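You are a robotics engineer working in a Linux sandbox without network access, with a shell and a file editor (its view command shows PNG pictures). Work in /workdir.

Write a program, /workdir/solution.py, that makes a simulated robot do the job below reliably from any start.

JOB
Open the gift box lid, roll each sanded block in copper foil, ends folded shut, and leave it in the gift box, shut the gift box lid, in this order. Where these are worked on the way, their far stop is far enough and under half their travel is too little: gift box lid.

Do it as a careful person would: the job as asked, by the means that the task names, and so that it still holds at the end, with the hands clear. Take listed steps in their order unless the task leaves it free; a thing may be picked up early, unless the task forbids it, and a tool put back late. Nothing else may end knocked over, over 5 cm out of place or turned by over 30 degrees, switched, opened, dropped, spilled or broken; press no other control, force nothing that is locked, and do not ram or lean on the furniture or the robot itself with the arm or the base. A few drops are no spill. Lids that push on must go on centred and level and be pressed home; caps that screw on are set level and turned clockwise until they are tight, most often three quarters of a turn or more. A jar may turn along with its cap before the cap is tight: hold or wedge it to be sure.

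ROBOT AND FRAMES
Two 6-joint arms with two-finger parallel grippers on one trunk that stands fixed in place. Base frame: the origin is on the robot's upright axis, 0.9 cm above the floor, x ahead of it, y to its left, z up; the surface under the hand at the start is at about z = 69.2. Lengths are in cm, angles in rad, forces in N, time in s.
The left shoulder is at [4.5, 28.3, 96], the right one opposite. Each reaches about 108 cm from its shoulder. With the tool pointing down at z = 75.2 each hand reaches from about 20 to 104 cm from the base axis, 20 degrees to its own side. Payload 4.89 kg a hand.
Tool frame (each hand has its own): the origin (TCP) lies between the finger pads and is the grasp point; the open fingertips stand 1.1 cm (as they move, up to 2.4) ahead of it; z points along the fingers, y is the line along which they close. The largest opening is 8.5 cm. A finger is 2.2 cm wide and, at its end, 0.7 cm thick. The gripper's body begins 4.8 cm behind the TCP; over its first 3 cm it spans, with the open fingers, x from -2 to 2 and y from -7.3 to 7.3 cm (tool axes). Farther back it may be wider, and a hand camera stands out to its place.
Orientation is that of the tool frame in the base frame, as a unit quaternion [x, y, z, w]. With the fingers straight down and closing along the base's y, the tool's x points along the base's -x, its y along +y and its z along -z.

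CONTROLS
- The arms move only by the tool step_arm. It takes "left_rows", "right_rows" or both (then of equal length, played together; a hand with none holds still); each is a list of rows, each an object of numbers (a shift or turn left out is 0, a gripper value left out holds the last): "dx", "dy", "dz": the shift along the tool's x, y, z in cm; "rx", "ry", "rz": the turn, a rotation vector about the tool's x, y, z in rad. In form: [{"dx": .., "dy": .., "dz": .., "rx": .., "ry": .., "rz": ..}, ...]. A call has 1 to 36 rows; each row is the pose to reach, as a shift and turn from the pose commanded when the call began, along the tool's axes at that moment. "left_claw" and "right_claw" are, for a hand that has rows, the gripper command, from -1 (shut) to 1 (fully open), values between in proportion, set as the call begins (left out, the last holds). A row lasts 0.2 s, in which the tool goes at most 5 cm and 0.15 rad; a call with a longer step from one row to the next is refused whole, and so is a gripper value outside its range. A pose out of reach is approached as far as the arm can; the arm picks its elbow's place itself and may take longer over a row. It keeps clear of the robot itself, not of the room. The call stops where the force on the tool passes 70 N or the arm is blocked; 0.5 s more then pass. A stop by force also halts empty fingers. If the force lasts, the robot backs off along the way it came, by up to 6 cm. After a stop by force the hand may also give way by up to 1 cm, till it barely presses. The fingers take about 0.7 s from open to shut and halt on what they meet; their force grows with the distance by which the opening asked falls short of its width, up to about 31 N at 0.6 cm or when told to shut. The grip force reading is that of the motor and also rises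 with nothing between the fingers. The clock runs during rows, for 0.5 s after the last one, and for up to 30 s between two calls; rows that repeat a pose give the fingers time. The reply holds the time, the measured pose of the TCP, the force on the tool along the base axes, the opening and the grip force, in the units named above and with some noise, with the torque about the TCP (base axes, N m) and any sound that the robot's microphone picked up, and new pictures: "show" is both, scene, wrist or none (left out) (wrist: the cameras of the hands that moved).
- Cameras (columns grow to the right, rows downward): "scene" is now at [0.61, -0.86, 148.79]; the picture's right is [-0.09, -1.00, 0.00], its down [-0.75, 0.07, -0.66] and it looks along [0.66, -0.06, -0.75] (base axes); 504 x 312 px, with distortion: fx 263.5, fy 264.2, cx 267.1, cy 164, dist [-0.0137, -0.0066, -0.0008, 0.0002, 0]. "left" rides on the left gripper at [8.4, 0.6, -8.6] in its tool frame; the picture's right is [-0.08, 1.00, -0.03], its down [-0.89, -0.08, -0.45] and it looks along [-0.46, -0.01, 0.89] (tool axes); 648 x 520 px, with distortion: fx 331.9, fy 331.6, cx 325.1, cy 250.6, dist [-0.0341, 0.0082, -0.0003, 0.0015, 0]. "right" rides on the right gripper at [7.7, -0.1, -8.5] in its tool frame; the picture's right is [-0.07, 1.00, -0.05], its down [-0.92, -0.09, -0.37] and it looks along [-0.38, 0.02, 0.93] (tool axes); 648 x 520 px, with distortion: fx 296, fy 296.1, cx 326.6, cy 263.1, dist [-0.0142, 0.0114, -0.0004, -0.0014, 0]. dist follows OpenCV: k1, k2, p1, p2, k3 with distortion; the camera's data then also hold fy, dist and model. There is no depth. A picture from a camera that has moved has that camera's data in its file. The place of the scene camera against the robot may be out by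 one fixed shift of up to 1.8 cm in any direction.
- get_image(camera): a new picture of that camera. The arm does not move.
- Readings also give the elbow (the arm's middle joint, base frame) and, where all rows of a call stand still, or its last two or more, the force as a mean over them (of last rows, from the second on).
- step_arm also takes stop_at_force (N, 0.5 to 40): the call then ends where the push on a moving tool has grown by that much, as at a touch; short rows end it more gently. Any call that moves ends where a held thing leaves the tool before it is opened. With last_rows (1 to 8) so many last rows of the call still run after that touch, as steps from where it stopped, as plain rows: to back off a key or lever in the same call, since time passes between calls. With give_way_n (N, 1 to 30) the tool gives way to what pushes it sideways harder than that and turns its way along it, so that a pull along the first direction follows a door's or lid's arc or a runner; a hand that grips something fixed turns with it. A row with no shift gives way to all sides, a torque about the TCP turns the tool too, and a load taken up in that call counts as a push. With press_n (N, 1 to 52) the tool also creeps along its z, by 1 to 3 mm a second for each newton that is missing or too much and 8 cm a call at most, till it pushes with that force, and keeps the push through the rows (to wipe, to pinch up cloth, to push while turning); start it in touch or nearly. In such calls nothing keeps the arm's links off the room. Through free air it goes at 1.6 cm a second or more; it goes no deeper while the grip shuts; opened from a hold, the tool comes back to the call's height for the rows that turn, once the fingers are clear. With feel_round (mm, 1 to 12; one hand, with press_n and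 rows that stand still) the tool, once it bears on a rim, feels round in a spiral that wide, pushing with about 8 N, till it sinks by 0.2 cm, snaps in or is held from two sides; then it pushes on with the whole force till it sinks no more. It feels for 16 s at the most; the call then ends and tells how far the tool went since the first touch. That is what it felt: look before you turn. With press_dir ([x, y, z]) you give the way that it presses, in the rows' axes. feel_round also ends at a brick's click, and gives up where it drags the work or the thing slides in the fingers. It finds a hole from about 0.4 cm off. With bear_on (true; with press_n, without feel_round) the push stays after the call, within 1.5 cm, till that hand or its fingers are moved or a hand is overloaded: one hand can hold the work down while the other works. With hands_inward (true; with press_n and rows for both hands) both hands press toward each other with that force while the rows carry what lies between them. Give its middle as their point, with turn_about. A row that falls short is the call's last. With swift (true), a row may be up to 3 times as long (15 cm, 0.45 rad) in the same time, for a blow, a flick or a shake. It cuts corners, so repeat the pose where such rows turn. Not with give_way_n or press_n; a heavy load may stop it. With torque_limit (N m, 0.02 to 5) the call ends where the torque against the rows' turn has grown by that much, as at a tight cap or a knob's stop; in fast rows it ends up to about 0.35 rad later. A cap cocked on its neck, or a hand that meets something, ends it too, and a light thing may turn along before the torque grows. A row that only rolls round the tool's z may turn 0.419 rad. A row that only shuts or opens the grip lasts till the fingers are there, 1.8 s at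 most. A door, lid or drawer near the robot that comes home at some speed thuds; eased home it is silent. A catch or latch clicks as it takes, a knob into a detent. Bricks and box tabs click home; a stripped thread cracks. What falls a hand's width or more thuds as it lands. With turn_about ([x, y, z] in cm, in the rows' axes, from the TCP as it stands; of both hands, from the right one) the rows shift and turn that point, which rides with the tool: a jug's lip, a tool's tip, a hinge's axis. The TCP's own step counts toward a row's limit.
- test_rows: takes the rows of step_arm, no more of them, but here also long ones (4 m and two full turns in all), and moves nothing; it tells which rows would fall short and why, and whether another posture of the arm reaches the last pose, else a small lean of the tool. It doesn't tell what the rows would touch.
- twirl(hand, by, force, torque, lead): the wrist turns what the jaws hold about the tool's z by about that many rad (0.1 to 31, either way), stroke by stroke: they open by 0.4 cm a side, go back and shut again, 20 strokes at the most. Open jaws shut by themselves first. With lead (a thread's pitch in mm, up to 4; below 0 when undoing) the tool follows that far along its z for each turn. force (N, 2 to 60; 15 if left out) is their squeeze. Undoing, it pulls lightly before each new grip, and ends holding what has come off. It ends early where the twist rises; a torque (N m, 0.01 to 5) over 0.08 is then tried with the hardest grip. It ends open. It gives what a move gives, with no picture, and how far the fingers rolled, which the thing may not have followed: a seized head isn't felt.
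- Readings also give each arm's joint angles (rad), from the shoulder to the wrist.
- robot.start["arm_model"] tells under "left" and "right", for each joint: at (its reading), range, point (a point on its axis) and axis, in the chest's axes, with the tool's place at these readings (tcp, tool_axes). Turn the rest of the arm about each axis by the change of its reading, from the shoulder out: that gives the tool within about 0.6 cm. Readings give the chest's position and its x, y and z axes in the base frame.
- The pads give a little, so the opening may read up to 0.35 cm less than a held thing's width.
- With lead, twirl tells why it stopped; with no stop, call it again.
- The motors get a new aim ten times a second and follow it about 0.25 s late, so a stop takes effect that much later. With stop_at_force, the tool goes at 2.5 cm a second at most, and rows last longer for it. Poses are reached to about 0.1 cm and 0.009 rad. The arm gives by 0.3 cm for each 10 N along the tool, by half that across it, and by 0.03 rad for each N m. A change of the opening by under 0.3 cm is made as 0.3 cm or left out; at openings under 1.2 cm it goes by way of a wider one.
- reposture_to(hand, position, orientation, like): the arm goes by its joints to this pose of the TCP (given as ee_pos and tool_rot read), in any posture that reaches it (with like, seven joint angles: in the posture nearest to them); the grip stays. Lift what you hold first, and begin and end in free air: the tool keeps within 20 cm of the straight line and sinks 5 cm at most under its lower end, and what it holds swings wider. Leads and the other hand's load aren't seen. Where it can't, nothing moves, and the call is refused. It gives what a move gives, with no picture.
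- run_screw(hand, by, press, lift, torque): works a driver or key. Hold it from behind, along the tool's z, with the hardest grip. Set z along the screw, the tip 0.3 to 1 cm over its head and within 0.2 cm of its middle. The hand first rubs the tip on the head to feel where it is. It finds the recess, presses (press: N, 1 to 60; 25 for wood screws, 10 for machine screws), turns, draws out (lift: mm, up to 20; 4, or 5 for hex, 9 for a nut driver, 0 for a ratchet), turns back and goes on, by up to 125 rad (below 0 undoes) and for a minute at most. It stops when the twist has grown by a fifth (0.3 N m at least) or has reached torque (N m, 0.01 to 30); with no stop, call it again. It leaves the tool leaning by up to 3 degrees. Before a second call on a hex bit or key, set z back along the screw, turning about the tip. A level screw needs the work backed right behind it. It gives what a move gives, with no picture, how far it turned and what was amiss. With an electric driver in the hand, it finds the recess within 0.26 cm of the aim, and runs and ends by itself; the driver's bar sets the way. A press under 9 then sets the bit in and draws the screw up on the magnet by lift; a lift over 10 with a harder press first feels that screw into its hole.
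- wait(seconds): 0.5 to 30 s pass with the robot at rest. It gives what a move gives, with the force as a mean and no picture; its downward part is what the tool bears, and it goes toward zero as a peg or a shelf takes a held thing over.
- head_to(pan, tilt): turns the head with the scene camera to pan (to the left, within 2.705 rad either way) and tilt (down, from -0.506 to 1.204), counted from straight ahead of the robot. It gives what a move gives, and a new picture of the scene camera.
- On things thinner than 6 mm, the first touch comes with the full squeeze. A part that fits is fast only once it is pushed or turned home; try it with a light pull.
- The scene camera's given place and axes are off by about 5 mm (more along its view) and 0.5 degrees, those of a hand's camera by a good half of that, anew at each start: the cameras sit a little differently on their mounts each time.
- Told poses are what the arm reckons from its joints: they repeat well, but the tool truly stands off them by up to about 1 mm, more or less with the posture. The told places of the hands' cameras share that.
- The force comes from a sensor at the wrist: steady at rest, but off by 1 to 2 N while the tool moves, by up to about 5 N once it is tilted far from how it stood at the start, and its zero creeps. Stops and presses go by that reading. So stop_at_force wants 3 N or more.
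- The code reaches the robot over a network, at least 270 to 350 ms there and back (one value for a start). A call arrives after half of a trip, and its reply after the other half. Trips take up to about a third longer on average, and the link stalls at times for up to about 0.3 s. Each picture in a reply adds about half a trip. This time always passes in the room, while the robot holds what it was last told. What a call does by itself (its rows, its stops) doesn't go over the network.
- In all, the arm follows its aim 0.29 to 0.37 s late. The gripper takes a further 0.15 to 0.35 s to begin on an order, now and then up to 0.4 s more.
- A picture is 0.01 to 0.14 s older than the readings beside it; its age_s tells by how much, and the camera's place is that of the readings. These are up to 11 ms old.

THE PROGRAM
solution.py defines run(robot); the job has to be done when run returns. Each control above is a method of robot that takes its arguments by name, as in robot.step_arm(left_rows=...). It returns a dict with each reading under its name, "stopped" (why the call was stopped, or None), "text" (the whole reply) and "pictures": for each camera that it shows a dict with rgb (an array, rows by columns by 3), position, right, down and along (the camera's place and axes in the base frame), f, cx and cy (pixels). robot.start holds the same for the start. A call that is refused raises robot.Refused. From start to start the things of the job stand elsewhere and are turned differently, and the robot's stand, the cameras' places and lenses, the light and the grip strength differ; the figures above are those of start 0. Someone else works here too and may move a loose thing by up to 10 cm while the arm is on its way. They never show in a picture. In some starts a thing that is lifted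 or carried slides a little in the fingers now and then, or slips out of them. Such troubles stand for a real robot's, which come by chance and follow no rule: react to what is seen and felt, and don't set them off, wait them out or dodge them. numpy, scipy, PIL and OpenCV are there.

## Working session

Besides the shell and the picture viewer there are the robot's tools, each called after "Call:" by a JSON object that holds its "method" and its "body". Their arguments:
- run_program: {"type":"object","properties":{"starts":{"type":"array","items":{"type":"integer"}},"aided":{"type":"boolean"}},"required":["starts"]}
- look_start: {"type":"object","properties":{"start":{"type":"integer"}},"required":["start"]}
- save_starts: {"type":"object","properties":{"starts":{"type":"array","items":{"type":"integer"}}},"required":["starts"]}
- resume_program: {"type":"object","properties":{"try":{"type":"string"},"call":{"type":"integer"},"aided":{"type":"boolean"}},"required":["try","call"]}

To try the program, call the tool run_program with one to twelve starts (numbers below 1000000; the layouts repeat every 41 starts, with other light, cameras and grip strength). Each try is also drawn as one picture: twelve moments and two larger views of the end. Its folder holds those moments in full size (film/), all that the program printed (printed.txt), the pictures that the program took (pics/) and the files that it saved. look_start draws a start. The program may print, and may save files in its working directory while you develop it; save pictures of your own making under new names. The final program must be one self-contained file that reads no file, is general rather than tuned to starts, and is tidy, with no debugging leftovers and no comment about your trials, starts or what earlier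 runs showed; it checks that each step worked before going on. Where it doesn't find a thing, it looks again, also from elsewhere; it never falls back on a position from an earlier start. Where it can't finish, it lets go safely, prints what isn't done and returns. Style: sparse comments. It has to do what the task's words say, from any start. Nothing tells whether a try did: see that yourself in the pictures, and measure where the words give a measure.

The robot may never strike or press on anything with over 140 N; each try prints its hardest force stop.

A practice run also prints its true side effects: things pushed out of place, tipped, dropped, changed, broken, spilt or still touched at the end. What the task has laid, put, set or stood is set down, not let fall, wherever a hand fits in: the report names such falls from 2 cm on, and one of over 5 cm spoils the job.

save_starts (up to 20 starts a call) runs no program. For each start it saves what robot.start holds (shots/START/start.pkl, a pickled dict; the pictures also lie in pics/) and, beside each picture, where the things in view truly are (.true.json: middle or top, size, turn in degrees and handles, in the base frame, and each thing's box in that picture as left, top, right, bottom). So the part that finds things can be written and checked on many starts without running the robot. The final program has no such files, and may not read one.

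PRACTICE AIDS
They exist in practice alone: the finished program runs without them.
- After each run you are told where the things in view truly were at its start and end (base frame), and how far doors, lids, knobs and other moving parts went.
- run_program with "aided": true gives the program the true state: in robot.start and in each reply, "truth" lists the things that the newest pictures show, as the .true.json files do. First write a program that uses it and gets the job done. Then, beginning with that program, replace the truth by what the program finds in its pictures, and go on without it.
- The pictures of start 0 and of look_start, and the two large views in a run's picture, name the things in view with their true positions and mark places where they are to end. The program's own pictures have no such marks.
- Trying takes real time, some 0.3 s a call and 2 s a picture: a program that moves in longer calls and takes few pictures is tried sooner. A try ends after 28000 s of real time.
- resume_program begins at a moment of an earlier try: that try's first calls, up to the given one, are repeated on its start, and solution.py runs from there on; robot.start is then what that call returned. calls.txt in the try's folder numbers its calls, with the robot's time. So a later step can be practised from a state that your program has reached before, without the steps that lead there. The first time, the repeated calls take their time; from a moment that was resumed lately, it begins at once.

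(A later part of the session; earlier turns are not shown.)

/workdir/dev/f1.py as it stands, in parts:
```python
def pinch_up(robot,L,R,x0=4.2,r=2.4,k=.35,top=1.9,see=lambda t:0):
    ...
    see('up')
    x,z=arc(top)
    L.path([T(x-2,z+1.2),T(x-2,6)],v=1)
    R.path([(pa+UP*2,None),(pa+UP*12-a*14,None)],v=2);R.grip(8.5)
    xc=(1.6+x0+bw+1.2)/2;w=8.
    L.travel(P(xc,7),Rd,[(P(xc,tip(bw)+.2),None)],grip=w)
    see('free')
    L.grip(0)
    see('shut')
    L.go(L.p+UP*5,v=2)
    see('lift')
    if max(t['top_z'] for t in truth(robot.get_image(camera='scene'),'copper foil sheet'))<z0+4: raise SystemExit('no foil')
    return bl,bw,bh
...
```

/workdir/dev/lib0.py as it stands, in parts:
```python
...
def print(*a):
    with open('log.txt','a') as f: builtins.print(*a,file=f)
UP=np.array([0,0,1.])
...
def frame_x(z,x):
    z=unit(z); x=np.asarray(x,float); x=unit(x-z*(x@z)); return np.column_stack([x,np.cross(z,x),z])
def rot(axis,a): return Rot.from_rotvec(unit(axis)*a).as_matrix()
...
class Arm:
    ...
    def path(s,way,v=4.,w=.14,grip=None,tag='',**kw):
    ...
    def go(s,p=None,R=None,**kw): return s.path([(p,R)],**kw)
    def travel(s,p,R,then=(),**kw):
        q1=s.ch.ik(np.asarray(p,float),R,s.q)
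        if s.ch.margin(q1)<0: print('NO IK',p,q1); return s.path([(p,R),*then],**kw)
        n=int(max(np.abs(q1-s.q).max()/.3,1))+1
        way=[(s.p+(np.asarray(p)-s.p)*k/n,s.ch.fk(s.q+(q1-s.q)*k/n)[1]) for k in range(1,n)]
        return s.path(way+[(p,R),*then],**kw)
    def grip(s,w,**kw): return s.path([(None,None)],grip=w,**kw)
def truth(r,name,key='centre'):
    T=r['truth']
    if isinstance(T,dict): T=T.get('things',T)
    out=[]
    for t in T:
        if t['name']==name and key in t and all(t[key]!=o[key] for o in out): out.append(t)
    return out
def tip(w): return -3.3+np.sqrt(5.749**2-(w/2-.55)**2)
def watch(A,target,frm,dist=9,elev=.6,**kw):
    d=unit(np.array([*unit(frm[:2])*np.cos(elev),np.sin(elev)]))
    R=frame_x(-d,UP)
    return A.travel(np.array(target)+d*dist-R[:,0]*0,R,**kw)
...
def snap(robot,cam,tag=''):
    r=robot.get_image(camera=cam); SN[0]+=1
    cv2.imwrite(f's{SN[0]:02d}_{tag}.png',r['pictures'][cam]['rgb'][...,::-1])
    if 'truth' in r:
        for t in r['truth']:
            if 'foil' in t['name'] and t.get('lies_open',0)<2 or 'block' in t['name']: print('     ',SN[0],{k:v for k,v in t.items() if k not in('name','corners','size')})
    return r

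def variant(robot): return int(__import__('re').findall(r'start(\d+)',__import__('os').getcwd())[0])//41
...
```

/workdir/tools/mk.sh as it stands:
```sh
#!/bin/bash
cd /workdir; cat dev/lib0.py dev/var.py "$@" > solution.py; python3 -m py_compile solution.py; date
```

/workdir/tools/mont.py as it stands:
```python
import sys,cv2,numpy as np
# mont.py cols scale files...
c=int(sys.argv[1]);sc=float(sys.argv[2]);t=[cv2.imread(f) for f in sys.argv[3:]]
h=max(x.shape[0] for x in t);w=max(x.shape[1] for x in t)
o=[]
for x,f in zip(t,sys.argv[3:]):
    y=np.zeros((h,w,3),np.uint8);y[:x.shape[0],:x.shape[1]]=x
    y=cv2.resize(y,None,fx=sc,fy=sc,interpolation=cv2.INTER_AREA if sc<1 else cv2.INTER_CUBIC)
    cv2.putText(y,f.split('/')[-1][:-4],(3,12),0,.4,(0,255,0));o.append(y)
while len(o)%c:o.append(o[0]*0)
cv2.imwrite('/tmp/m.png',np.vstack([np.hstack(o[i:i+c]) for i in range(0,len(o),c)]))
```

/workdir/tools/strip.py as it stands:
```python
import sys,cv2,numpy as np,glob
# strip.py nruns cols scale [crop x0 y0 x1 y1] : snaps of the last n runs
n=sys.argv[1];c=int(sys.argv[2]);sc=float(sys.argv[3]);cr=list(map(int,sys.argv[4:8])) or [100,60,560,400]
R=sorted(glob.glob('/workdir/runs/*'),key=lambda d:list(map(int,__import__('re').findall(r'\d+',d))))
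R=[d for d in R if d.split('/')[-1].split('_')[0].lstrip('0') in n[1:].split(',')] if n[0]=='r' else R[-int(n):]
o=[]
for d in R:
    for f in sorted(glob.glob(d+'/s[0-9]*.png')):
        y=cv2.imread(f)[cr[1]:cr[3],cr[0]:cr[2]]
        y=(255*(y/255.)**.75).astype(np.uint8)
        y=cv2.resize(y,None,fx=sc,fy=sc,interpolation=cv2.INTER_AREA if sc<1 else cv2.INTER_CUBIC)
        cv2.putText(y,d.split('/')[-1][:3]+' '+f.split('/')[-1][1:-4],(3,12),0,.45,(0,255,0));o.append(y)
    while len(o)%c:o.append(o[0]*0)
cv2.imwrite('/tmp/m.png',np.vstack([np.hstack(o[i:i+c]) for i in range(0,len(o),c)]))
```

```bash
cd /workdir; python3 tools/mont.py 4 0.6 runs/042*/s0[1-4]*.png;  grep -v "73.6, -19.3\|58.3, -1[12]" runs/042*/log.txt | sed -n 26,50p | cut -c1-200
```

```text
[68.8] right  p=[58.79 -4.55 94.93] err=[-0.01  0.01  0.01] f=[-1.4  1.7  1.2] w=8.53 gf=0.2 stop= 
[70.6] right  p=[58.79 -4.56 94.94] err=[-0.01 -0.    0.02] f=[-1.6  1.4  0.7] w=4.52 gf=0.0 stop= 
      1 {'centre': [55.1, 0.8, 89.3], 'top_z': 98.9, 'own_corners': [[51.3, 7.3, 98.9], [60.4, -8.4, 95.8], [61.1, -4.6, 79.6], [50.0, 10.5, 82.8]], 'lies_open': 0.2}
      1 {'centre': [56.1, 0.0, 95.9], 'yaw': 121.0, 'tilt': 11, 'foot_top_z': [93.9, 98.0]}
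[74.6] right  p=[58.8  -4.56 94.94] err=[ 0.   -0.    0.02] f=[-2.2  1.5  1.6] w=4.52 gf=0.0 stop= 
[76.6] right  p=[58.79 -4.58 94.7 ] err=[-0.01 -0.02 -0.22] f=[-1.1  2.4 -2.4] w=2.09 gf=37.0 stop= 
      2 {'centre': [58.0, 1.5, 91.0], 'top_z': 99.3, 'own_corners': [[51.6, 7.3, 99.3], [59.3, -9.2, 95.8], [67.7, -3.2, 84.5], [56.2, 11.8, 84.1]], 'lies_open': 0.52}
      2 {'centre': [56.1, -0.1, 96.4], 'yaw': 121.0, 'tilt': 19, 'foot_top_z': [93.6, 99.2]}
[79.8] left  p=[56.16 -0.43 97.87] err=[-0.01 -0.15  0.25] f=[ 0.1  0.8 -0.1] w=4.52 gf=0.0 stop= 
[81.4] left  p=[ 56.63  -1.22 102.46] err=[-0.06 -0.09 -0.06] f=[ 0.   0.6 -0.8] w=4.52 gf=0.1 stop= 
[86.7] left  p=[47.1  14.29 98.36] err=[-0.09 -0.08 -0.04] f=[-0.5 -3.   1.5] w=8.53 gf=0.1 stop= 
[89.1] left  p=[53.17  4.47 97.04] err=[-0.03 -0.09 -0.04] f=[-0.7 -2.3  1.2] w=8.53 gf=0.1 stop= 
[91.0] left  p=[53.16  4.47 97.06] err=[-0.04 -0.09 -0.02] f=[-0.6 -2.3  1.8] w=4.56 gf=0.3 stop= 
   TEXT ['stopped in row 9 (right hand): the held thing left the tool; the commanded pose is now the measured one']
[94.1] right  p=[58.52 -4.91 94.53] err=[-0.28 -0.35 -0.39] f=[-9.9 -4.2 -5.2] w=1.88 gf=36.8 stop=stopped in row 9 (right hand): the held thing left the tool; the commanded pose is now the 
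   TEXT ['stopped in row 1 (right hand): the held thing left the tool; the commanded pose is now the measured one']
[96.0] left  p=[53.74  5.07 97.34] err=[0.54 0.51 0.26] f=[ 0.  -2.2  1.4] w=0.0 gf=27.5 stop=stopped in row 1 (right hand): the held thing left the tool; the commanded pose is now the 
      3 {'centre': [54.2, -3.6, 90.2], 'top_z': 97.9, 'own_corners': [[53.3, -1.8, 94.9], [60.1, -9.0, 97.3], [63.1, -7.5, 82.7], [45.1, -1.9, 82.1]], 'lies_open': 0.21}
      3 {'centre': [55.3, 0.6, 98.7], 'yaw': 112.0, 'tilt': 68, 'foot_top_z': [94.3, 103.0]}
      4 {'centre': [54.8, -3.7, 89.7], 'top_z': 97.9, 'own_corners': [[52.0, -2.7, 94.1], [60.5, -7.2, 96.5], [64.9, -3.7, 83.7], [47.9, -4.7, 79.8]], 'lies_open': 0.2}
      4 {'centre': [59.5, 1.6, 99.9], 'yaw': 53.0, 'tilt': 106, 'foot_top_z': [95.5, 104.4]}
[99.0] right  p=[58.46 -5.06 94.47] err=[-0.06 -0.15 -0.06] f=[-1.7  0.9  0.5] w=4.44 gf=0.2 stop= ['heard: thud']
[102.4] both left p=[53.23  4.57 97.09] err=[0.03 0.01 0.01] f=[-0.6 -2.6  1.2] w=0.0 stop=
[102.4] both right p=[58.78 -4.71 94.87] err=[-0.02 -0.15 -0.05] f=[-1.4  1.7  1.3] w=4.44 stop=
[104.9] right  p=[58.78 -4.72 94.88] err=[-0.02 -0.16 -0.04] f=[-1.4  1.6  1. ] w=0.0 gf=27.2 stop= 
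```

View /tmp/m.png

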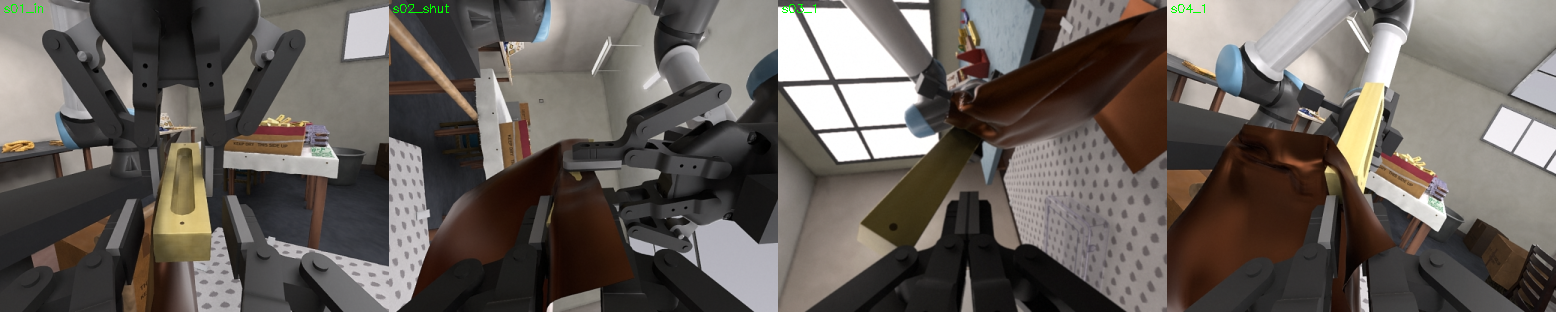

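```bash
cd /workdir
python3 - <<'EOF'
s=open('dev/f1.py').read()
a=s.index("    see('shut')")
s=s[:a]+"    return P,u,a,Rd,xc,(bl,bw,bh)\n"
open('dev/f2.py','w').write(s)
EOF
cat > dev/e27.py <<'EOF'
def run(robot):
    V=variant(robot)
    L=Arm(robot,'left');R=Arm(robot,'right')
    P,u,a,Rd,xc,(bl,w,h)=pinch_up(robot,L,R)
    watch(R,P(xc+3,1),-a,dist=14,elev=.3)
    lean=[0,.7,.45][V];dep=[.5,.9,.8][V]
    for k in range(4):
        L.grip(w+.8);L.go(P(xc,h-dep+tip(w)),v=1);L.grip(0)
        E=P(xc+w/2,0);p0=L.p
        if lean: L.path([(E+rot(a,t)@(p0-E)+UP*.05,rot(a,t)@Rd) for t in np.linspace(0,lean,8)])
        wo=w+.45;L.grip(wo)
        Q=rot(a,lean)@Rd;C=P(xc-w/2,h-dep)
        L.path([(E+rot(a,t)@(C-E)+rot(a,lean)@(u*wo/2+UP*tip(wo))+u*.15+UP*.1*t,Q) for t in np.linspace(lean,1.5,12)],v=.4)
        snap(robot,'right',f'{k}tip')
        x1=xc+w/2+h/2+.1;w,h=h,w
        L.path([(L.p+UP*1.5-u*.5,None),(P(x1,h+2+tip(w)),Rd)],v=1.5)
        L.grip(7.5)
        L.go(P(x1,tip(w)+.25),v=1.5)
        snap(robot,'right',f'{k}free')
        L.grip(0);print('WIDTH',L.w,w)
        if abs(L.w-w)>.45: return
        L.go(P(xc,tip(w)+.3),v=1)
EOF
tools/mk.sh dev/f2.py dev/e27.py
```

```text
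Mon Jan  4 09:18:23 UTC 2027
```

Call:
{"method": "run_program", "body": {"starts": [4,45,86], "aided": true}}

```text
start 4: the program ran to its end; ended at 76 s after 30 calls; force stops 1, the hardest at 70 N; side effects: roll block is still touched; roll foil is still touched; picture: runs/043_start4/film.png
truly, at the start (base frame, cm): gift box lid middle [87.2, 4.2, 75.5], turned to -0.0 degrees (shut 0.0, open 175.0); gift box top [87.3, 4.1, 70.4], turned -137.0 degrees; copper foil sheet middle [57.5, 11.1, 70.2], its own corners [[48.7, 20.3, 70.4], [49.4, 1.3, 70.4], [66.3, 1.9, 70.4], [65.7, 20.9, 70.4]], 100% lying open; copper foil sheet middle [58.3, -11.9, 70.2], its own corners [[49.5, -2.7, 70.4], [50.1, -21.7, 70.4], [67.1, -21.1, 70.4], [66.5, -2.1, 70.4]], 100% lying open; sanded block middle [71.2, 23.3, 71.0], turned 109.0 degrees; sanded block middle [73.6, -19.3, 71.0], turned -28.0 degrees
truly, at the end (base frame, cm): gift box lid middle [87.2, 4.2, 75.5], turned to -0.0 degrees (shut 0.0, open 175.0); gift box top [87.3, 4.1, 70.4], turned -137.0 degrees; copper foil sheet middle [58.7, 11.0, 70.6], its own corners [[56.5, 20.1, 72.0], [57.7, 2.2, 71.3], [66.5, 1.7, 70.4], [65.9, 20.7, 70.4]], 77% lying open; copper foil sheet middle [58.3, -11.9, 70.2], its own corners [[49.5, -2.7, 70.4], [50.1, -21.7, 70.4], [67.1, -21.1, 70.4], [66.5, -2.1, 70.4]], 100% lying open; sanded block middle [55.7, 10.8, 71.1], turned 92.0 degrees; sanded block middle [73.6, -19.3, 71.0], turned -28.0 degrees; gift box middle [87.1, 4.3, 72.5], turned -137.0 degrees
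truly, parts that move: gift box lid turns from 0 (shut) to 175 (open) degrees: -0 at the start, -0 to -0 on the way, -0 at the end

start 45: the program ran to its end; ended at 89 s after 31 calls; force stops 0; side effects: roll block is still touched; roll foil is still touched; picture: runs/043_start45/film.png
truly, at the start (base frame, cm): gift box lid middle [87.2, 4.2, 75.5], turned to -0.0 degrees (shut 0.0, open 175.0); gift box top [87.3, 4.1, 70.4], turned -137.0 degrees; copper foil sheet middle [57.5, 11.1, 70.2], its own corners [[48.7, 20.3, 70.4], [49.4, 1.3, 70.4], [66.3, 1.9, 70.4], [65.7, 20.9, 70.4]], 100% lying open; copper foil sheet middle [58.3, -11.9, 70.2], its own corners [[49.5, -2.7, 70.4], [50.1, -21.7, 70.4], [67.1, -21.1, 70.4], [66.5, -2.1, 70.4]], 100% lying open; sanded block middle [71.2, 23.3, 71.0], turned 109.0 degrees; sanded block middle [73.6, -19.3, 71.0], turned -28.0 degrees
truly, at the end (base frame, cm): gift box lid middle [87.2, 4.2, 75.5], turned to -0.0 degrees (shut 0.0, open 175.0); gift box top [87.3, 4.1, 70.4], turned -137.0 degrees; copper foil sheet middle [60.7, 11.7, 70.6], its own corners [[55.7, 19.4, 73.6], [55.9, 1.9, 72.9], [69.9, 3.3, 70.3], [67.5, 22.2, 70.3]], 85% lying open; copper foil sheet middle [58.3, -11.9, 70.2], its own corners [[49.5, -2.7, 70.4], [50.1, -21.7, 70.4], [67.1, -21.1, 70.4], [66.5, -2.1, 70.4]], 100% lying open; sanded block middle [56.6, 11.0, 71.1], turned 92.0 degrees; sanded block middle [73.6, -19.3, 71.0], turned -28.0 degrees; gift box middle [87.1, 4.3, 72.5], turned -137.0 degrees
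truly, parts that move: gift box lid turns from 0 (shut) to 175 (open) degrees: -0 at the start, -0 to -0 on the way, -0 at the end

start 86: the program ran to its end; ended at 83 s after 31 calls; force stops 0; side effects: roll block is still touched; roll foil is still touched; picture: runs/043_start86/film.png
truly, at the start (base frame, cm): gift box lid middle [87.2, 4.2, 75.5], turned to -0.0 degrees (shut 0.0, open 175.0); gift box top [87.3, 4.1, 70.4], turned -137.0 degrees; copper foil sheet middle [57.5, 11.1, 70.2], its own corners [[48.7, 20.3, 70.4], [49.4, 1.3, 70.4], [66.3, 1.9, 70.4], [65.7, 20.9, 70.4]], 100% lying open; copper foil sheet middle [58.3, -11.9, 70.2], its own corners [[49.5, -2.7, 70.4], [50.1, -21.7, 70.4], [67.1, -21.1, 70.4], [66.5, -2.1, 70.4]], 100% lying open; sanded block middle [71.2, 23.3, 71.0], turned 109.0 degrees; sanded block middle [73.6, -19.3, 71.0], turned -28.0 degrees
truly, at the end (base frame, cm): gift box lid middle [87.2, 4.2, 75.5], turned to -0.0 degrees (shut 0.0, open 175.0); gift box top [87.3, 4.1, 70.4], turned -137.0 degrees; copper foil sheet middle [59.5, 11.2, 70.6], its own corners [[58.9, 17.7, 71.4], [57.1, 2.4, 72.3], [67.7, 2.4, 70.4], [66.4, 21.3, 71.2]], 79% lying open; copper foil sheet middle [58.3, -11.9, 70.2], its own corners [[49.5, -2.7, 70.4], [50.1, -21.7, 70.4], [67.1, -21.1, 70.4], [66.5, -2.1, 70.4]], 100% lying open; sanded block middle [56.6, 10.7, 71.1], turned 92.0 degrees; sanded block middle [73.6, -19.3, 71.0], turned -28.0 degrees; gift box middle [87.1, 4.3, 72.5], turned -137.0 degrees
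truly, parts that move: gift box lid turns from 0 (shut) to 175 (open) degrees: -0 at the start, -0 to -0 on the way, -0 at the end
```

```bash
cd /workdir; python3 tools/strip.py 3 8 0.8 200 110 440 370; grep WIDTH runs/043*/log.txt
```

```text
runs/043_start4/log.txt:WIDTH 0.68 1.8
runs/043_start45/log.txt:WIDTH 2.65 1.8
runs/043_start86/log.txt:WIDTH 2.64 1.8
```

View /tmp/m.png

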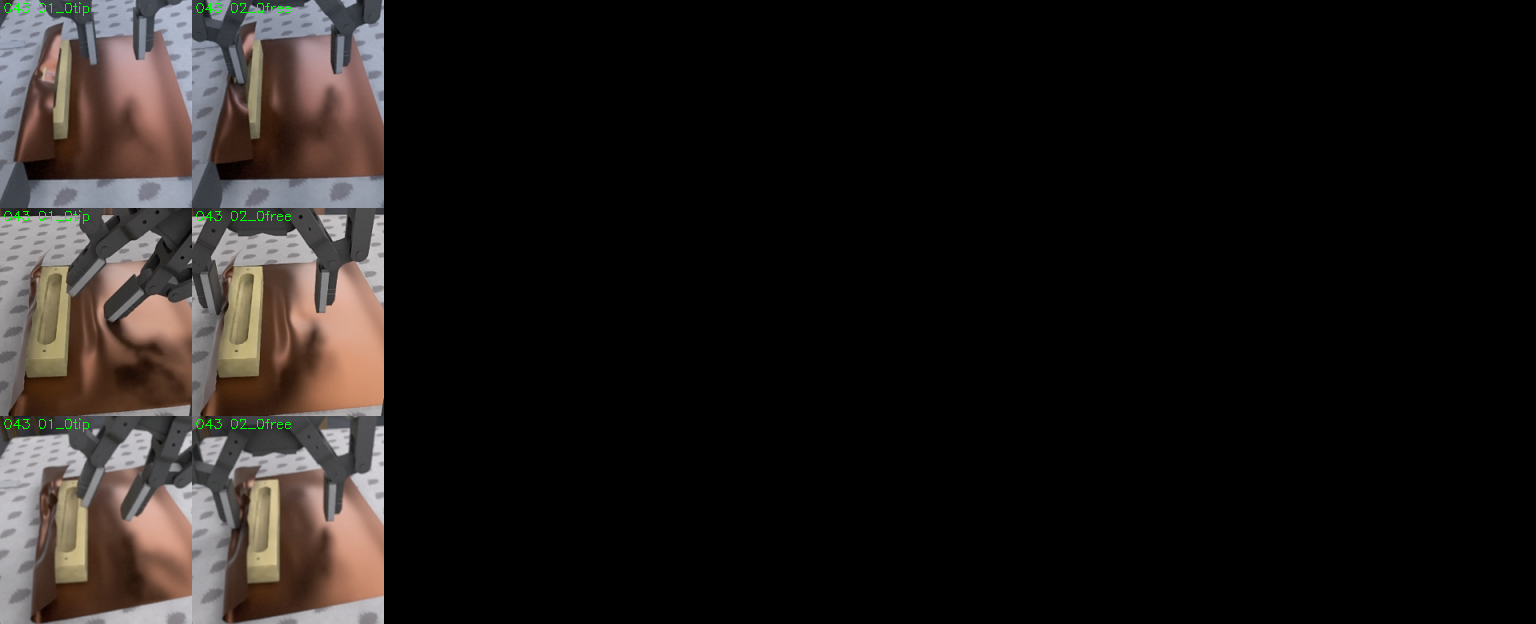

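```bash
cd /workdir; cat > dev/e27.py <<'EOF'
def run(robot):
    V=variant(robot)
    L=Arm(robot,'left');R=Arm(robot,'right')
    P,u,a,Rd,xc,(bl,w,h)=pinch_up(robot,L,R)
    watch(R,P(xc+1,1),-a,dist=14,elev=.3)
    lean=[.8,.6,.8][V];dep=.9;itf=[.15,.15,.3][V]
    L.grip(w+1.2);L.path([(P(xc,h+.3+tip(w)),None),(P(xc+w+.6,h+.2+tip(w)),None),(P(xc+w,h+2.5+tip(w)),None),(P(xc,h+2.5+tip(w)),None)],v=.7)
    snap(robot,'right','wiped')
    for k in range(4):
        L.grip(w+1.6);L.go(P(xc,h-dep+tip(w)),v=1);L.grip(0)
        E=P(xc+w/2,0);p0=L.p
        L.path([(E+rot(a,t)@(p0-E)-UP*(itf+.1)*(t/lean)**3,rot(a,t)@Rd) for t in np.linspace(0,lean,8)])
        wo=w+.4
        Q=rot(a,lean)@Rd;C=P(xc-w/2,h-dep)
        T=lambda t:(E+rot(a,t)@(C-E)+rot(a,lean)@(u*wo/2+UP*tip(wo))-UP*itf,Q)
        L.go(*T(lean),grip=wo);print('WIDTH f',L.f)
        L.path([T(t) for t in np.linspace(lean,1.5,12)],v=.4);print('WIDTH f',L.f)
        snap(robot,'right',f'{k}tip')
        x1=xc+w/2+h/2+.1;w,h=h,w
        L.path([(L.p+UP*1.5+u*.5,None),(P(x1,h+2+tip(w)),Rd)],v=1.5)
        r=snap(robot,'right',f'{k}free')
        if abs(min(truth(r,'sanded block'),key=lambda t:t['centre'][0])['tilt']%180-[90,0][k%2])>30: return
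        L.grip(7.5)
        L.go(P(x1,tip(w)+.25),v=1.5)
        L.grip(0);print('WIDTH',L.w,w)
        if abs(L.w-w)>.45: return
        L.go(P(xc,tip(w)+.3),v=1)
EOF
sed -i 's/^    while len(o)%c:o.append(o\[0\]\*0)/    if len(R)>1 and c<9:\n        while len(o)%c:o.append(o[0]*0)\nwhile len(o)%c:o.append(o[0]*0)/' tools/strip.py
tools/mk.sh dev/f2.py dev/e27.py
```

```text
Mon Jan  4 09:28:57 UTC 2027
```

Call:
{"method": "run_program", "body": {"starts": [4,45,86], "aided": true}}

```text
start 4: the program ran to its end; ended at 84 s after 31 calls; force stops 0; side effects: none; picture: runs/044_start4/film.png
truly, at the start (base frame, cm): gift box lid middle [87.2, 4.2, 75.5], turned to -0.0 degrees (shut 0.0, open 175.0); gift box top [87.3, 4.1, 70.4], turned -137.0 degrees; copper foil sheet middle [57.5, 11.1, 70.2], its own corners [[48.7, 20.3, 70.4], [49.4, 1.3, 70.4], [66.3, 1.9, 70.4], [65.7, 20.9, 70.4]], 100% lying open; copper foil sheet middle [58.3, -11.9, 70.2], its own corners [[49.5, -2.7, 70.4], [50.1, -21.7, 70.4], [67.1, -21.1, 70.4], [66.5, -2.1, 70.4]], 100% lying open; sanded block middle [71.2, 23.3, 71.0], turned 109.0 degrees; sanded block middle [73.6, -19.3, 71.0], turned -28.0 degrees
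truly, at the end (base frame, cm): gift box lid middle [87.2, 4.2, 75.5], turned to -0.0 degrees (shut 0.0, open 175.0); gift box top [87.3, 4.1, 70.4], turned -137.0 degrees; copper foil sheet middle [60.0, 11.2, 70.8], its own corners [[57.9, 19.3, 72.8], [57.0, 2.0, 72.8], [68.1, 2.1, 71.6], [67.3, 21.1, 71.1]], 80% lying open; copper foil sheet middle [58.3, -11.9, 70.2], its own corners [[49.5, -2.7, 70.4], [50.1, -21.7, 70.4], [67.1, -21.1, 70.4], [66.5, -2.1, 70.4]], 100% lying open; sanded block middle [56.9, 10.9, 71.1], turned 92.0 degrees; sanded block middle [73.6, -19.3, 71.0], turned -28.0 degrees; gift box middle [87.1, 4.3, 72.5], turned -137.0 degrees
truly, parts that move: gift box lid turns from 0 (shut) to 175 (open) degrees: -0 at the start, -0 to -0 on the way, -0 at the end

start 45: the program ran to its end; ended at 88 s after 31 calls; force stops 0; side effects: none; picture: runs/044_start45/film.png
truly, at the start (base frame, cm): gift box lid middle [87.2, 4.2, 75.5], turned to -0.0 degrees (shut 0.0, open 175.0); gift box top [87.3, 4.1, 70.4], turned -137.0 degrees; copper foil sheet middle [57.5, 11.1, 70.2], its own corners [[48.7, 20.3, 70.4], [49.4, 1.3, 70.4], [66.3, 1.9, 70.4], [65.7, 20.9, 70.4]], 100% lying open; copper foil sheet middle [58.3, -11.9, 70.2], its own corners [[49.5, -2.7, 70.4], [50.1, -21.7, 70.4], [67.1, -21.1, 70.4], [66.5, -2.1, 70.4]], 100% lying open; sanded block middle [71.2, 23.3, 71.0], turned 109.0 degrees; sanded block middle [73.6, -19.3, 71.0], turned -28.0 degrees
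truly, at the end (base frame, cm): gift box lid middle [87.2, 4.2, 75.5], turned to -0.0 degrees (shut 0.0, open 175.0); gift box top [87.3, 4.1, 70.4], turned -137.0 degrees; copper foil sheet middle [58.5, 11.6, 70.6], its own corners [[54.2, 19.9, 73.0], [54.6, 1.7, 72.7], [67.5, 3.2, 70.4], [65.3, 22.0, 70.4]], 84% lying open; copper foil sheet middle [58.3, -11.9, 70.2], its own corners [[49.5, -2.7, 70.4], [50.1, -21.7, 70.4], [67.1, -21.1, 70.4], [66.5, -2.1, 70.4]], 100% lying open; sanded block middle [55.2, 10.9, 71.0], turned 93.0 degrees; sanded block middle [73.6, -19.3, 71.0], turned -28.0 degrees; gift box middle [87.1, 4.3, 72.5], turned -137.0 degrees
truly, parts that move: gift box lid turns from 0 (shut) to 175 (open) degrees: -0 at the start, -0 to -0 on the way, -0 at the end

start 86: the program ran to its end; ended at 82 s after 31 calls; force stops 0; side effects: none; picture: runs/044_start86/film.png
truly, at the start (base frame, cm): gift box lid middle [87.2, 4.2, 75.5], turned to -0.0 degrees (shut 0.0, open 175.0); gift box top [87.3, 4.1, 70.4], turned -137.0 degrees; copper foil sheet middle [57.5, 11.1, 70.2], its own corners [[48.7, 20.3, 70.4], [49.4, 1.3, 70.4], [66.3, 1.9, 70.4], [65.7, 20.9, 70.4]], 100% lying open; copper foil sheet middle [58.3, -11.9, 70.2], its own corners [[49.5, -2.7, 70.4], [50.1, -21.7, 70.4], [67.1, -21.1, 70.4], [66.5, -2.1, 70.4]], 100% lying open; sanded block middle [71.2, 23.3, 71.0], turned 109.0 degrees; sanded block middle [73.6, -19.3, 71.0], turned -28.0 degrees
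truly, at the end (base frame, cm): gift box lid middle [87.2, 4.2, 75.5], turned to -0.0 degrees (shut 0.0, open 175.0); gift box top [87.3, 4.1, 70.4], turned -137.0 degrees; copper foil sheet middle [59.5, 11.7, 70.6], its own corners [[57.0, 19.5, 71.8], [56.9, 2.1, 72.7], [68.5, 3.3, 70.3], [66.0, 22.1, 70.3]], 81% lying open; copper foil sheet middle [58.3, -11.9, 70.2], its own corners [[49.5, -2.7, 70.4], [50.1, -21.7, 70.4], [67.1, -21.1, 70.4], [66.5, -2.1, 70.4]], 100% lying open; sanded block middle [56.9, 11.1, 71.0], turned 92.0 degrees; sanded block middle [73.6, -19.3, 71.0], turned -28.0 degrees; gift box middle [87.1, 4.3, 72.5], turned -137.0 degrees
truly, parts that move: gift box lid turns from 0 (shut) to 175 (open) degrees: -0 at the start, -0 to -0 on the way, -0 at the end
```

```bash
cd /workdir; python3 tools/strip.py 3 9 0.75 200 110 440 370; grep WIDTH runs/044*/log.txt | cut -c9-
```

```text
_start4/log.txt:WIDTH f [-0.9  0.8  5.6]
_start4/log.txt:WIDTH f [-1.2 -0.1  3.6]
_start45/log.txt:WIDTH f [-2.   0.3  1.5]
_start45/log.txt:WIDTH f [-1.7  0.4 -0.1]
_start86/log.txt:WIDTH f [0.5 3.2 4.4]
_start86/log.txt:WIDTH f [-1.3  4.2  3.1]
```

View /tmp/m.png

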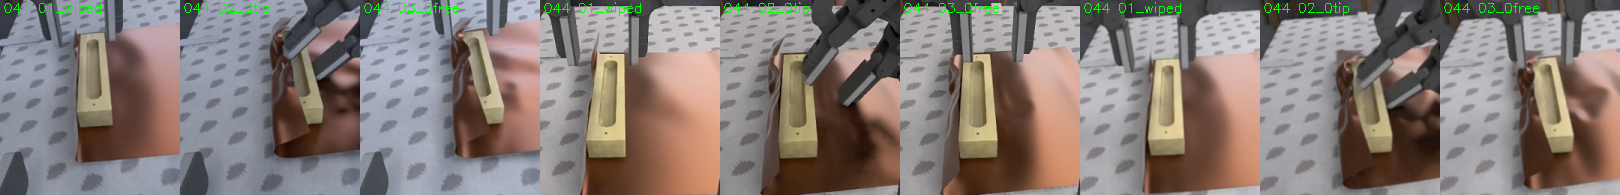

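```bash
cd /workdir
cat > dev/f3.py <<'EOF'
def turn_and_roll(robot,A,B,P,u,a,xc,size,turns=5,see=lambda cam,t:0):
    bl,w,h=size
    t=a;c=-u;k=np.cross(UP,t)
    O=P(8,0,-6.5)
    def G(C,beta,w,h,dep,off=0,back=0):
        z=rot(k,beta)@-UP
        return C-z*(tip(w)+h/2-dep+back)+c*off,frame_x(z,c)
    A.path([(A.p+UP*8+u*2,None),(A.p+UP*17+u*6,None)],v=2)
    A.go(*G(O+t*9+UP*18,0,w,h,h-.15),v=2,w=.1)
    A.path([G(O+t*x+UP*(z+h/2),0,w,h,h-.15) for x,z in((8,14),(4,10),(1.5,5),(0,.1))],v=1.5)
    see('scene','laid')
    lift=.8
    for n in range(turns):
        d=np.hypot(w,h)/2
        C0=O+UP*(h/2+.03)
        if n==0: A.grip(w+1.2);A.go(*G(C0,0,w,h,h-.6,0),v=1);A.grip(0)
        off=0 if n==0 else 2
        def C(b):
            E=O+t*w/2
            return E+rot(k,b)@(C0-E)+UP*lift*np.sin(2*b)-t*(w+h)/2*b/1.5708
        q=np.pi/4
        A.path([G(C(b),b,w,h,h-.6,off) for b in np.linspace(0,q,7)])
        B.travel(*G(C(q),-q,h,w,w-.7,off-4,6),grip=h+1.8)
        B.go(*G(C(q),-q,h,w,w-.7,off-4),v=1.2);B.grip(0);print('WIDTH B',B.w,h)
        A.grip(w+.8);A.go(*G(C(q),q,w,h,h-.6,off,11),v=2)
        B.path([G(C(b),b-2*q,h,w,w-.7,off-4) for b in np.linspace(q,2*q,7)])
        w,h=h,w;C0=O+UP*(h/2+.03)
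        B.grip(w+1.5);B.path([G(C0,0,w,h,h-.7,off-4,4),G(C0+UP*2,-q,w,h,h-.7,-2,11)],v=2.5)
        r=see(B.side,f'{n}')
        if n==turns-1: break
        A.path([G(C0+UP*2,q/2,w,h,h-.6,2,6),G(C0,0,w,h,h-.6,2,4),G(C0,0,w,h,h-.6,2)],v=2,grip=w+3)
        A.grip(0);print('WIDTH A',A.w,w)
        if abs(A.w-w)>.45: return
    return O,t,c,w,h
EOF
cat > dev/e28.py <<'EOF'
def run(robot):
    L=Arm(robot,'left');R=Arm(robot,'right')
    P,u,a,Rd,xc,size=pinch_up(robot,L,R)
    turn_and_roll(robot,L,R,P,u,a,xc,size,see=lambda cam,t:snap(robot,cam,t) if cam!='scene' else 0)
EOF
tools/mk.sh dev/f2.py dev/f3.py dev/e28.py
```

```text
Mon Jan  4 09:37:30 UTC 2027
```

Call:
{"method": "run_program", "body": {"starts": [45,86], "aided": true}}

```text
start 45: the program ran to its end; ended at 156 s after 60 calls; force stops 0; side effects: roll block is still touched; roll foil is still touched; picture: runs/045_start45/film.png
truly, at the start (base frame, cm): gift box lid middle [87.2, 4.2, 75.5], turned to -0.0 degrees (shut 0.0, open 175.0); gift box top [87.3, 4.1, 70.4], turned -137.0 degrees; copper foil sheet middle [57.5, 11.1, 70.2], its own corners [[48.7, 20.3, 70.4], [49.4, 1.3, 70.4], [66.3, 1.9, 70.4], [65.7, 20.9, 70.4]], 100% lying open; copper foil sheet middle [58.3, -11.9, 70.2], its own corners [[49.5, -2.7, 70.4], [50.1, -21.7, 70.4], [67.1, -21.1, 70.4], [66.5, -2.1, 70.4]], 100% lying open; sanded block middle [71.2, 23.3, 71.0], turned 109.0 degrees; sanded block middle [73.6, -19.3, 71.0], turned -28.0 degrees
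truly, at the end (base frame, cm): gift box lid middle [87.2, 4.2, 75.5], turned to -0.0 degrees (shut 0.0, open 175.0); gift box top [87.3, 4.1, 70.4], turned -137.0 degrees; copper foil sheet middle [57.5, 5.3, 71.5], its own corners [[51.8, 5.5, 70.8], [64.0, 5.0, 72.9], [66.0, 4.9, 70.3], [47.8, 3.1, 71.1]], 28% lying open; copper foil sheet middle [58.3, -11.9, 70.2], its own corners [[49.5, -2.7, 70.4], [50.1, -21.7, 70.4], [67.1, -21.1, 70.4], [66.5, -2.1, 70.4]], 100% lying open; sanded block middle [57.3, 4.5, 71.4], turned -178.0 degrees; sanded block middle [73.6, -19.3, 71.0], turned -28.0 degrees; gift box middle [87.1, 4.3, 72.5], turned -137.0 degrees
truly, parts that move: gift box lid turns from 0 (shut) to 175 (open) degrees: -0 at the start, -0 to -0 on the way, -0 at the end

start 86: the program ran to its end; ended at 181 s after 82 calls; force stops 0; side effects: none; picture: runs/045_start86/film.png
truly, at the start (base frame, cm): gift box lid middle [87.2, 4.2, 75.5], turned to -0.0 degrees (shut 0.0, open 175.0); gift box top [87.3, 4.1, 70.4], turned -137.0 degrees; copper foil sheet middle [57.5, 11.1, 70.2], its own corners [[48.7, 20.3, 70.4], [49.4, 1.3, 70.4], [66.3, 1.9, 70.4], [65.7, 20.9, 70.4]], 100% lying open; copper foil sheet middle [58.3, -11.9, 70.2], its own corners [[49.5, -2.7, 70.4], [50.1, -21.7, 70.4], [67.1, -21.1, 70.4], [66.5, -2.1, 70.4]], 100% lying open; sanded block middle [71.2, 23.3, 71.0], turned 109.0 degrees; sanded block middle [73.6, -19.3, 71.0], turned -28.0 degrees
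truly, at the end (base frame, cm): gift box lid middle [87.2, 4.2, 75.5], turned to -0.0 degrees (shut 0.0, open 175.0); gift box top [87.3, 4.1, 70.4], turned -137.0 degrees; copper foil sheet middle [58.8, 4.6, 72.0], its own corners [[49.7, 5.3, 72.0], [67.0, 6.0, 71.8], [68.7, 3.4, 73.1], [50.4, 2.2, 70.4]], 22% lying open; copper foil sheet middle [58.3, -11.9, 70.2], its own corners [[49.5, -2.7, 70.4], [50.1, -21.7, 70.4], [67.1, -21.1, 70.4], [66.5, -2.1, 70.4]], 100% lying open; sanded block middle [58.3, 4.8, 71.5], turned -178.0 degrees; sanded block middle [73.6, -19.3, 71.0], turned -28.0 degrees; gift box middle [87.1, 4.3, 72.5], turned -137.0 degrees
truly, parts that move: gift box lid turns from 0 (shut) to 175 (open) degrees: -0 at the start, -0 to -0 on the way, -0 at the end
```

```bash
cd /workdir; python3 tools/strip.py 2 5 0.75 110 40 540 480; grep "WIDTH\|TEXT" runs/045*/log.txt | cut -c9-150
```

```text
_start45/log.txt:   TEXT ["stopped in row 9 (left hand): the force on the tool changed by as much as was asked; the commanded pose now lies on
_start45/log.txt:   TEXT ["stopped in row 8 (right hand): the force on the tool changed by as much as was asked; the commanded pose now lies o
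_start45/log.txt:WIDTH B 1.83 1.8
_start45/log.txt:WIDTH A 1.81 1.8
_start45/log.txt:WIDTH B 2.76 2.6
_start45/log.txt:WIDTH A 2.72 2.6
_start45/log.txt:WIDTH B 1.83 1.8
_start45/log.txt:WIDTH A 2.76 1.8
_start86/log.txt:   TEXT ["stopped in row 9 (left hand): the force on the tool changed by as much as was asked; the commanded pose now lies on
_start86/log.txt:   TEXT ["stopped in row 7 (right hand): the force on the tool changed by as much as was asked; the commanded pose now lies o
_start86/log.txt:WIDTH B 1.84 1.8
_start86/log.txt:WIDTH A 1.8 1.8
_start86/log.txt:WIDTH B 2.8 2.6
_start86/log.txt:WIDTH A 2.76 2.6
_start86/log.txt:WIDTH B 1.92 1.8
_start86/log.txt:WIDTH A 1.92 1.8
_start86/log.txt:WIDTH B 2.76 2.6
_start86/log.txt:WIDTH A 2.76 2.6
_start86/log.txt:WIDTH B 1.92 1.8
```

View /tmp/m.png

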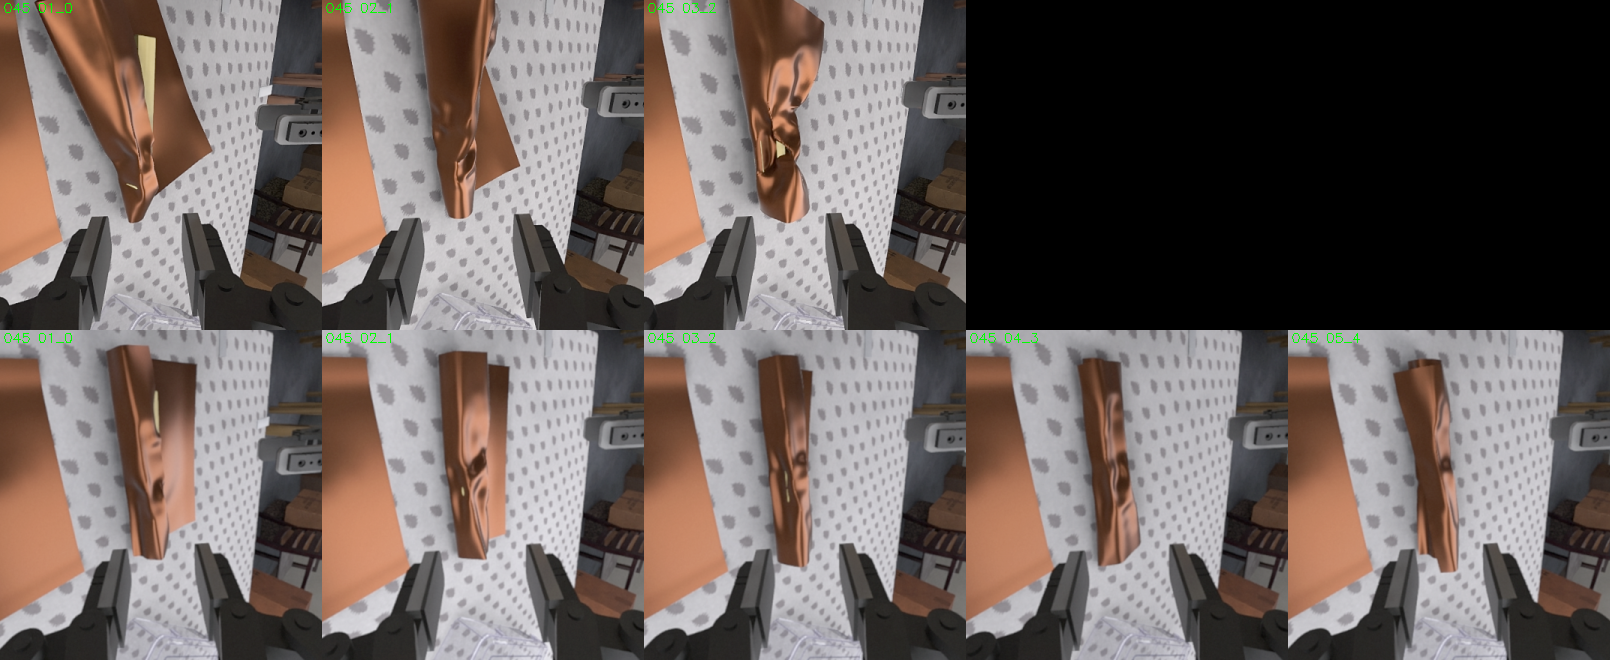

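```bash
cd /workdir
cat > tools/film.py <<'EOF'
import cv2,glob,numpy as np,sys
# film.py rundir i0 i1 x0 y0 x1 y1 scale
d=sys.argv[1];i0,i1,x0,y0,x1,y1=map(int,sys.argv[2:8]);sc=float(sys.argv[8])
o=[]
for f in sorted(glob.glob(d+'/film/*.png'))[i0:i1]:
    y=cv2.resize(cv2.imread(f)[y0:y1,x0:x1],None,fx=sc,fy=sc,interpolation=cv2.INTER_CUBIC);cv2.putText(y,f.split('/')[-1][3:-4],(3,12),0,.45,(0,255,0));o.append(y)
cv2.imwrite('/tmp/m.png',np.hstack(o))
EOF
python3 tools/film.py runs/045_start45 3 8 180 140 350 290 1.8; tail -4 runs/045_start86/calls.txt | cut -c1-150; ls -la --time-style=full-iso runs/045_start86/*.png | awk '{print $7,$9}'; grep -B1 "^      [1-5] .*lies_open': 0" runs/045_start86/log.txt | cut -c1-220
```

```text
79 175.9 s step_arm
80 177.8 s step_arm
81 180.3 s step_arm
82 180.6 s get_image
00:00:00.000000000 runs/045_start86/film.png
09:46:02.446751648 runs/045_start86/s01_0.png
09:48:48.458758650 runs/045_start86/s02_1.png
09:51:37.826765794 runs/045_start86/s03_2.png
09:55:10.146774749 runs/045_start86/s04_3.png
09:58:11.346782392 runs/045_start86/s05_4.png
[87.0] right  p=[59.89 -4.43 82.62] err=[-0.1  -0.03  0.09] f=[ 0.2  0.3 -0.3] w=3.24 gf=0.1 stop= 
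      1 {'centre': [58.2, 7.0, 71.1], 'top_z': 73.9, 'own_corners': [[48.5, 4.8, 73.0], [66.7, 6.5, 72.7], [67.9, 14.0, 70.8], [48.9, 14.4, 70.6]], 'lies_open': 0.7}
--
[110.5] right  p=[59.98 -4.7  82.43] err=[-0.02 -0.04  0.05] f=[-0.2  0.1 -0.9] w=4.16 gf=0.1 stop= 
      2 {'centre': [58.4, 6.0, 71.1], 'top_z': 73.8, 'own_corners': [[48.9, 5.8, 70.2], [66.7, 4.7, 70.2], [68.4, 10.5, 71.0], [49.4, 11.6, 70.9]], 'lies_open': 0.51}
--
[133.5] right  p=[59.9  -4.43 82.52] err=[-0.09 -0.03 -0.01] f=[-0.1  0.2 -0.8] w=3.32 gf=0.0 stop= 
      3 {'centre': [58.5, 5.1, 71.2], 'top_z': 74.0, 'own_corners': [[49.0, 3.9, 70.9], [66.8, 3.2, 71.6], [68.7, 7.2, 70.3], [49.9, 9.1, 70.9]], 'lies_open': 0.34}
--
[156.8] right  p=[59.95 -4.66 82.43] err=[-0.05 -0.    0.05] f=[-0.1  0.3 -0.4] w=4.08 gf=0.0 stop= 
      4 {'centre': [58.7, 4.4, 71.2], 'top_z': 73.0, 'own_corners': [[49.5, 3.8, 72.2], [67.0, 4.4, 72.7], [68.9, 4.0, 70.1], [50.2, 6.4, 70.2]], 'lies_open': 0.26}
--
[180.3] right  p=[59.93 -4.4  82.54] err=[-0.06  0.    0.01] f=[-0.1  0.9 -0.5] w=3.28 gf=0.0 stop= 
      5 {'centre': [58.8, 4.6, 72.0], 'top_z': 74.5, 'own_corners': [[49.7, 5.3, 72.0], [67.0, 6.0, 71.8], [68.7, 3.4, 73.1], [50.4, 2.2, 70.4]], 'lies_open': 0.22}
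```

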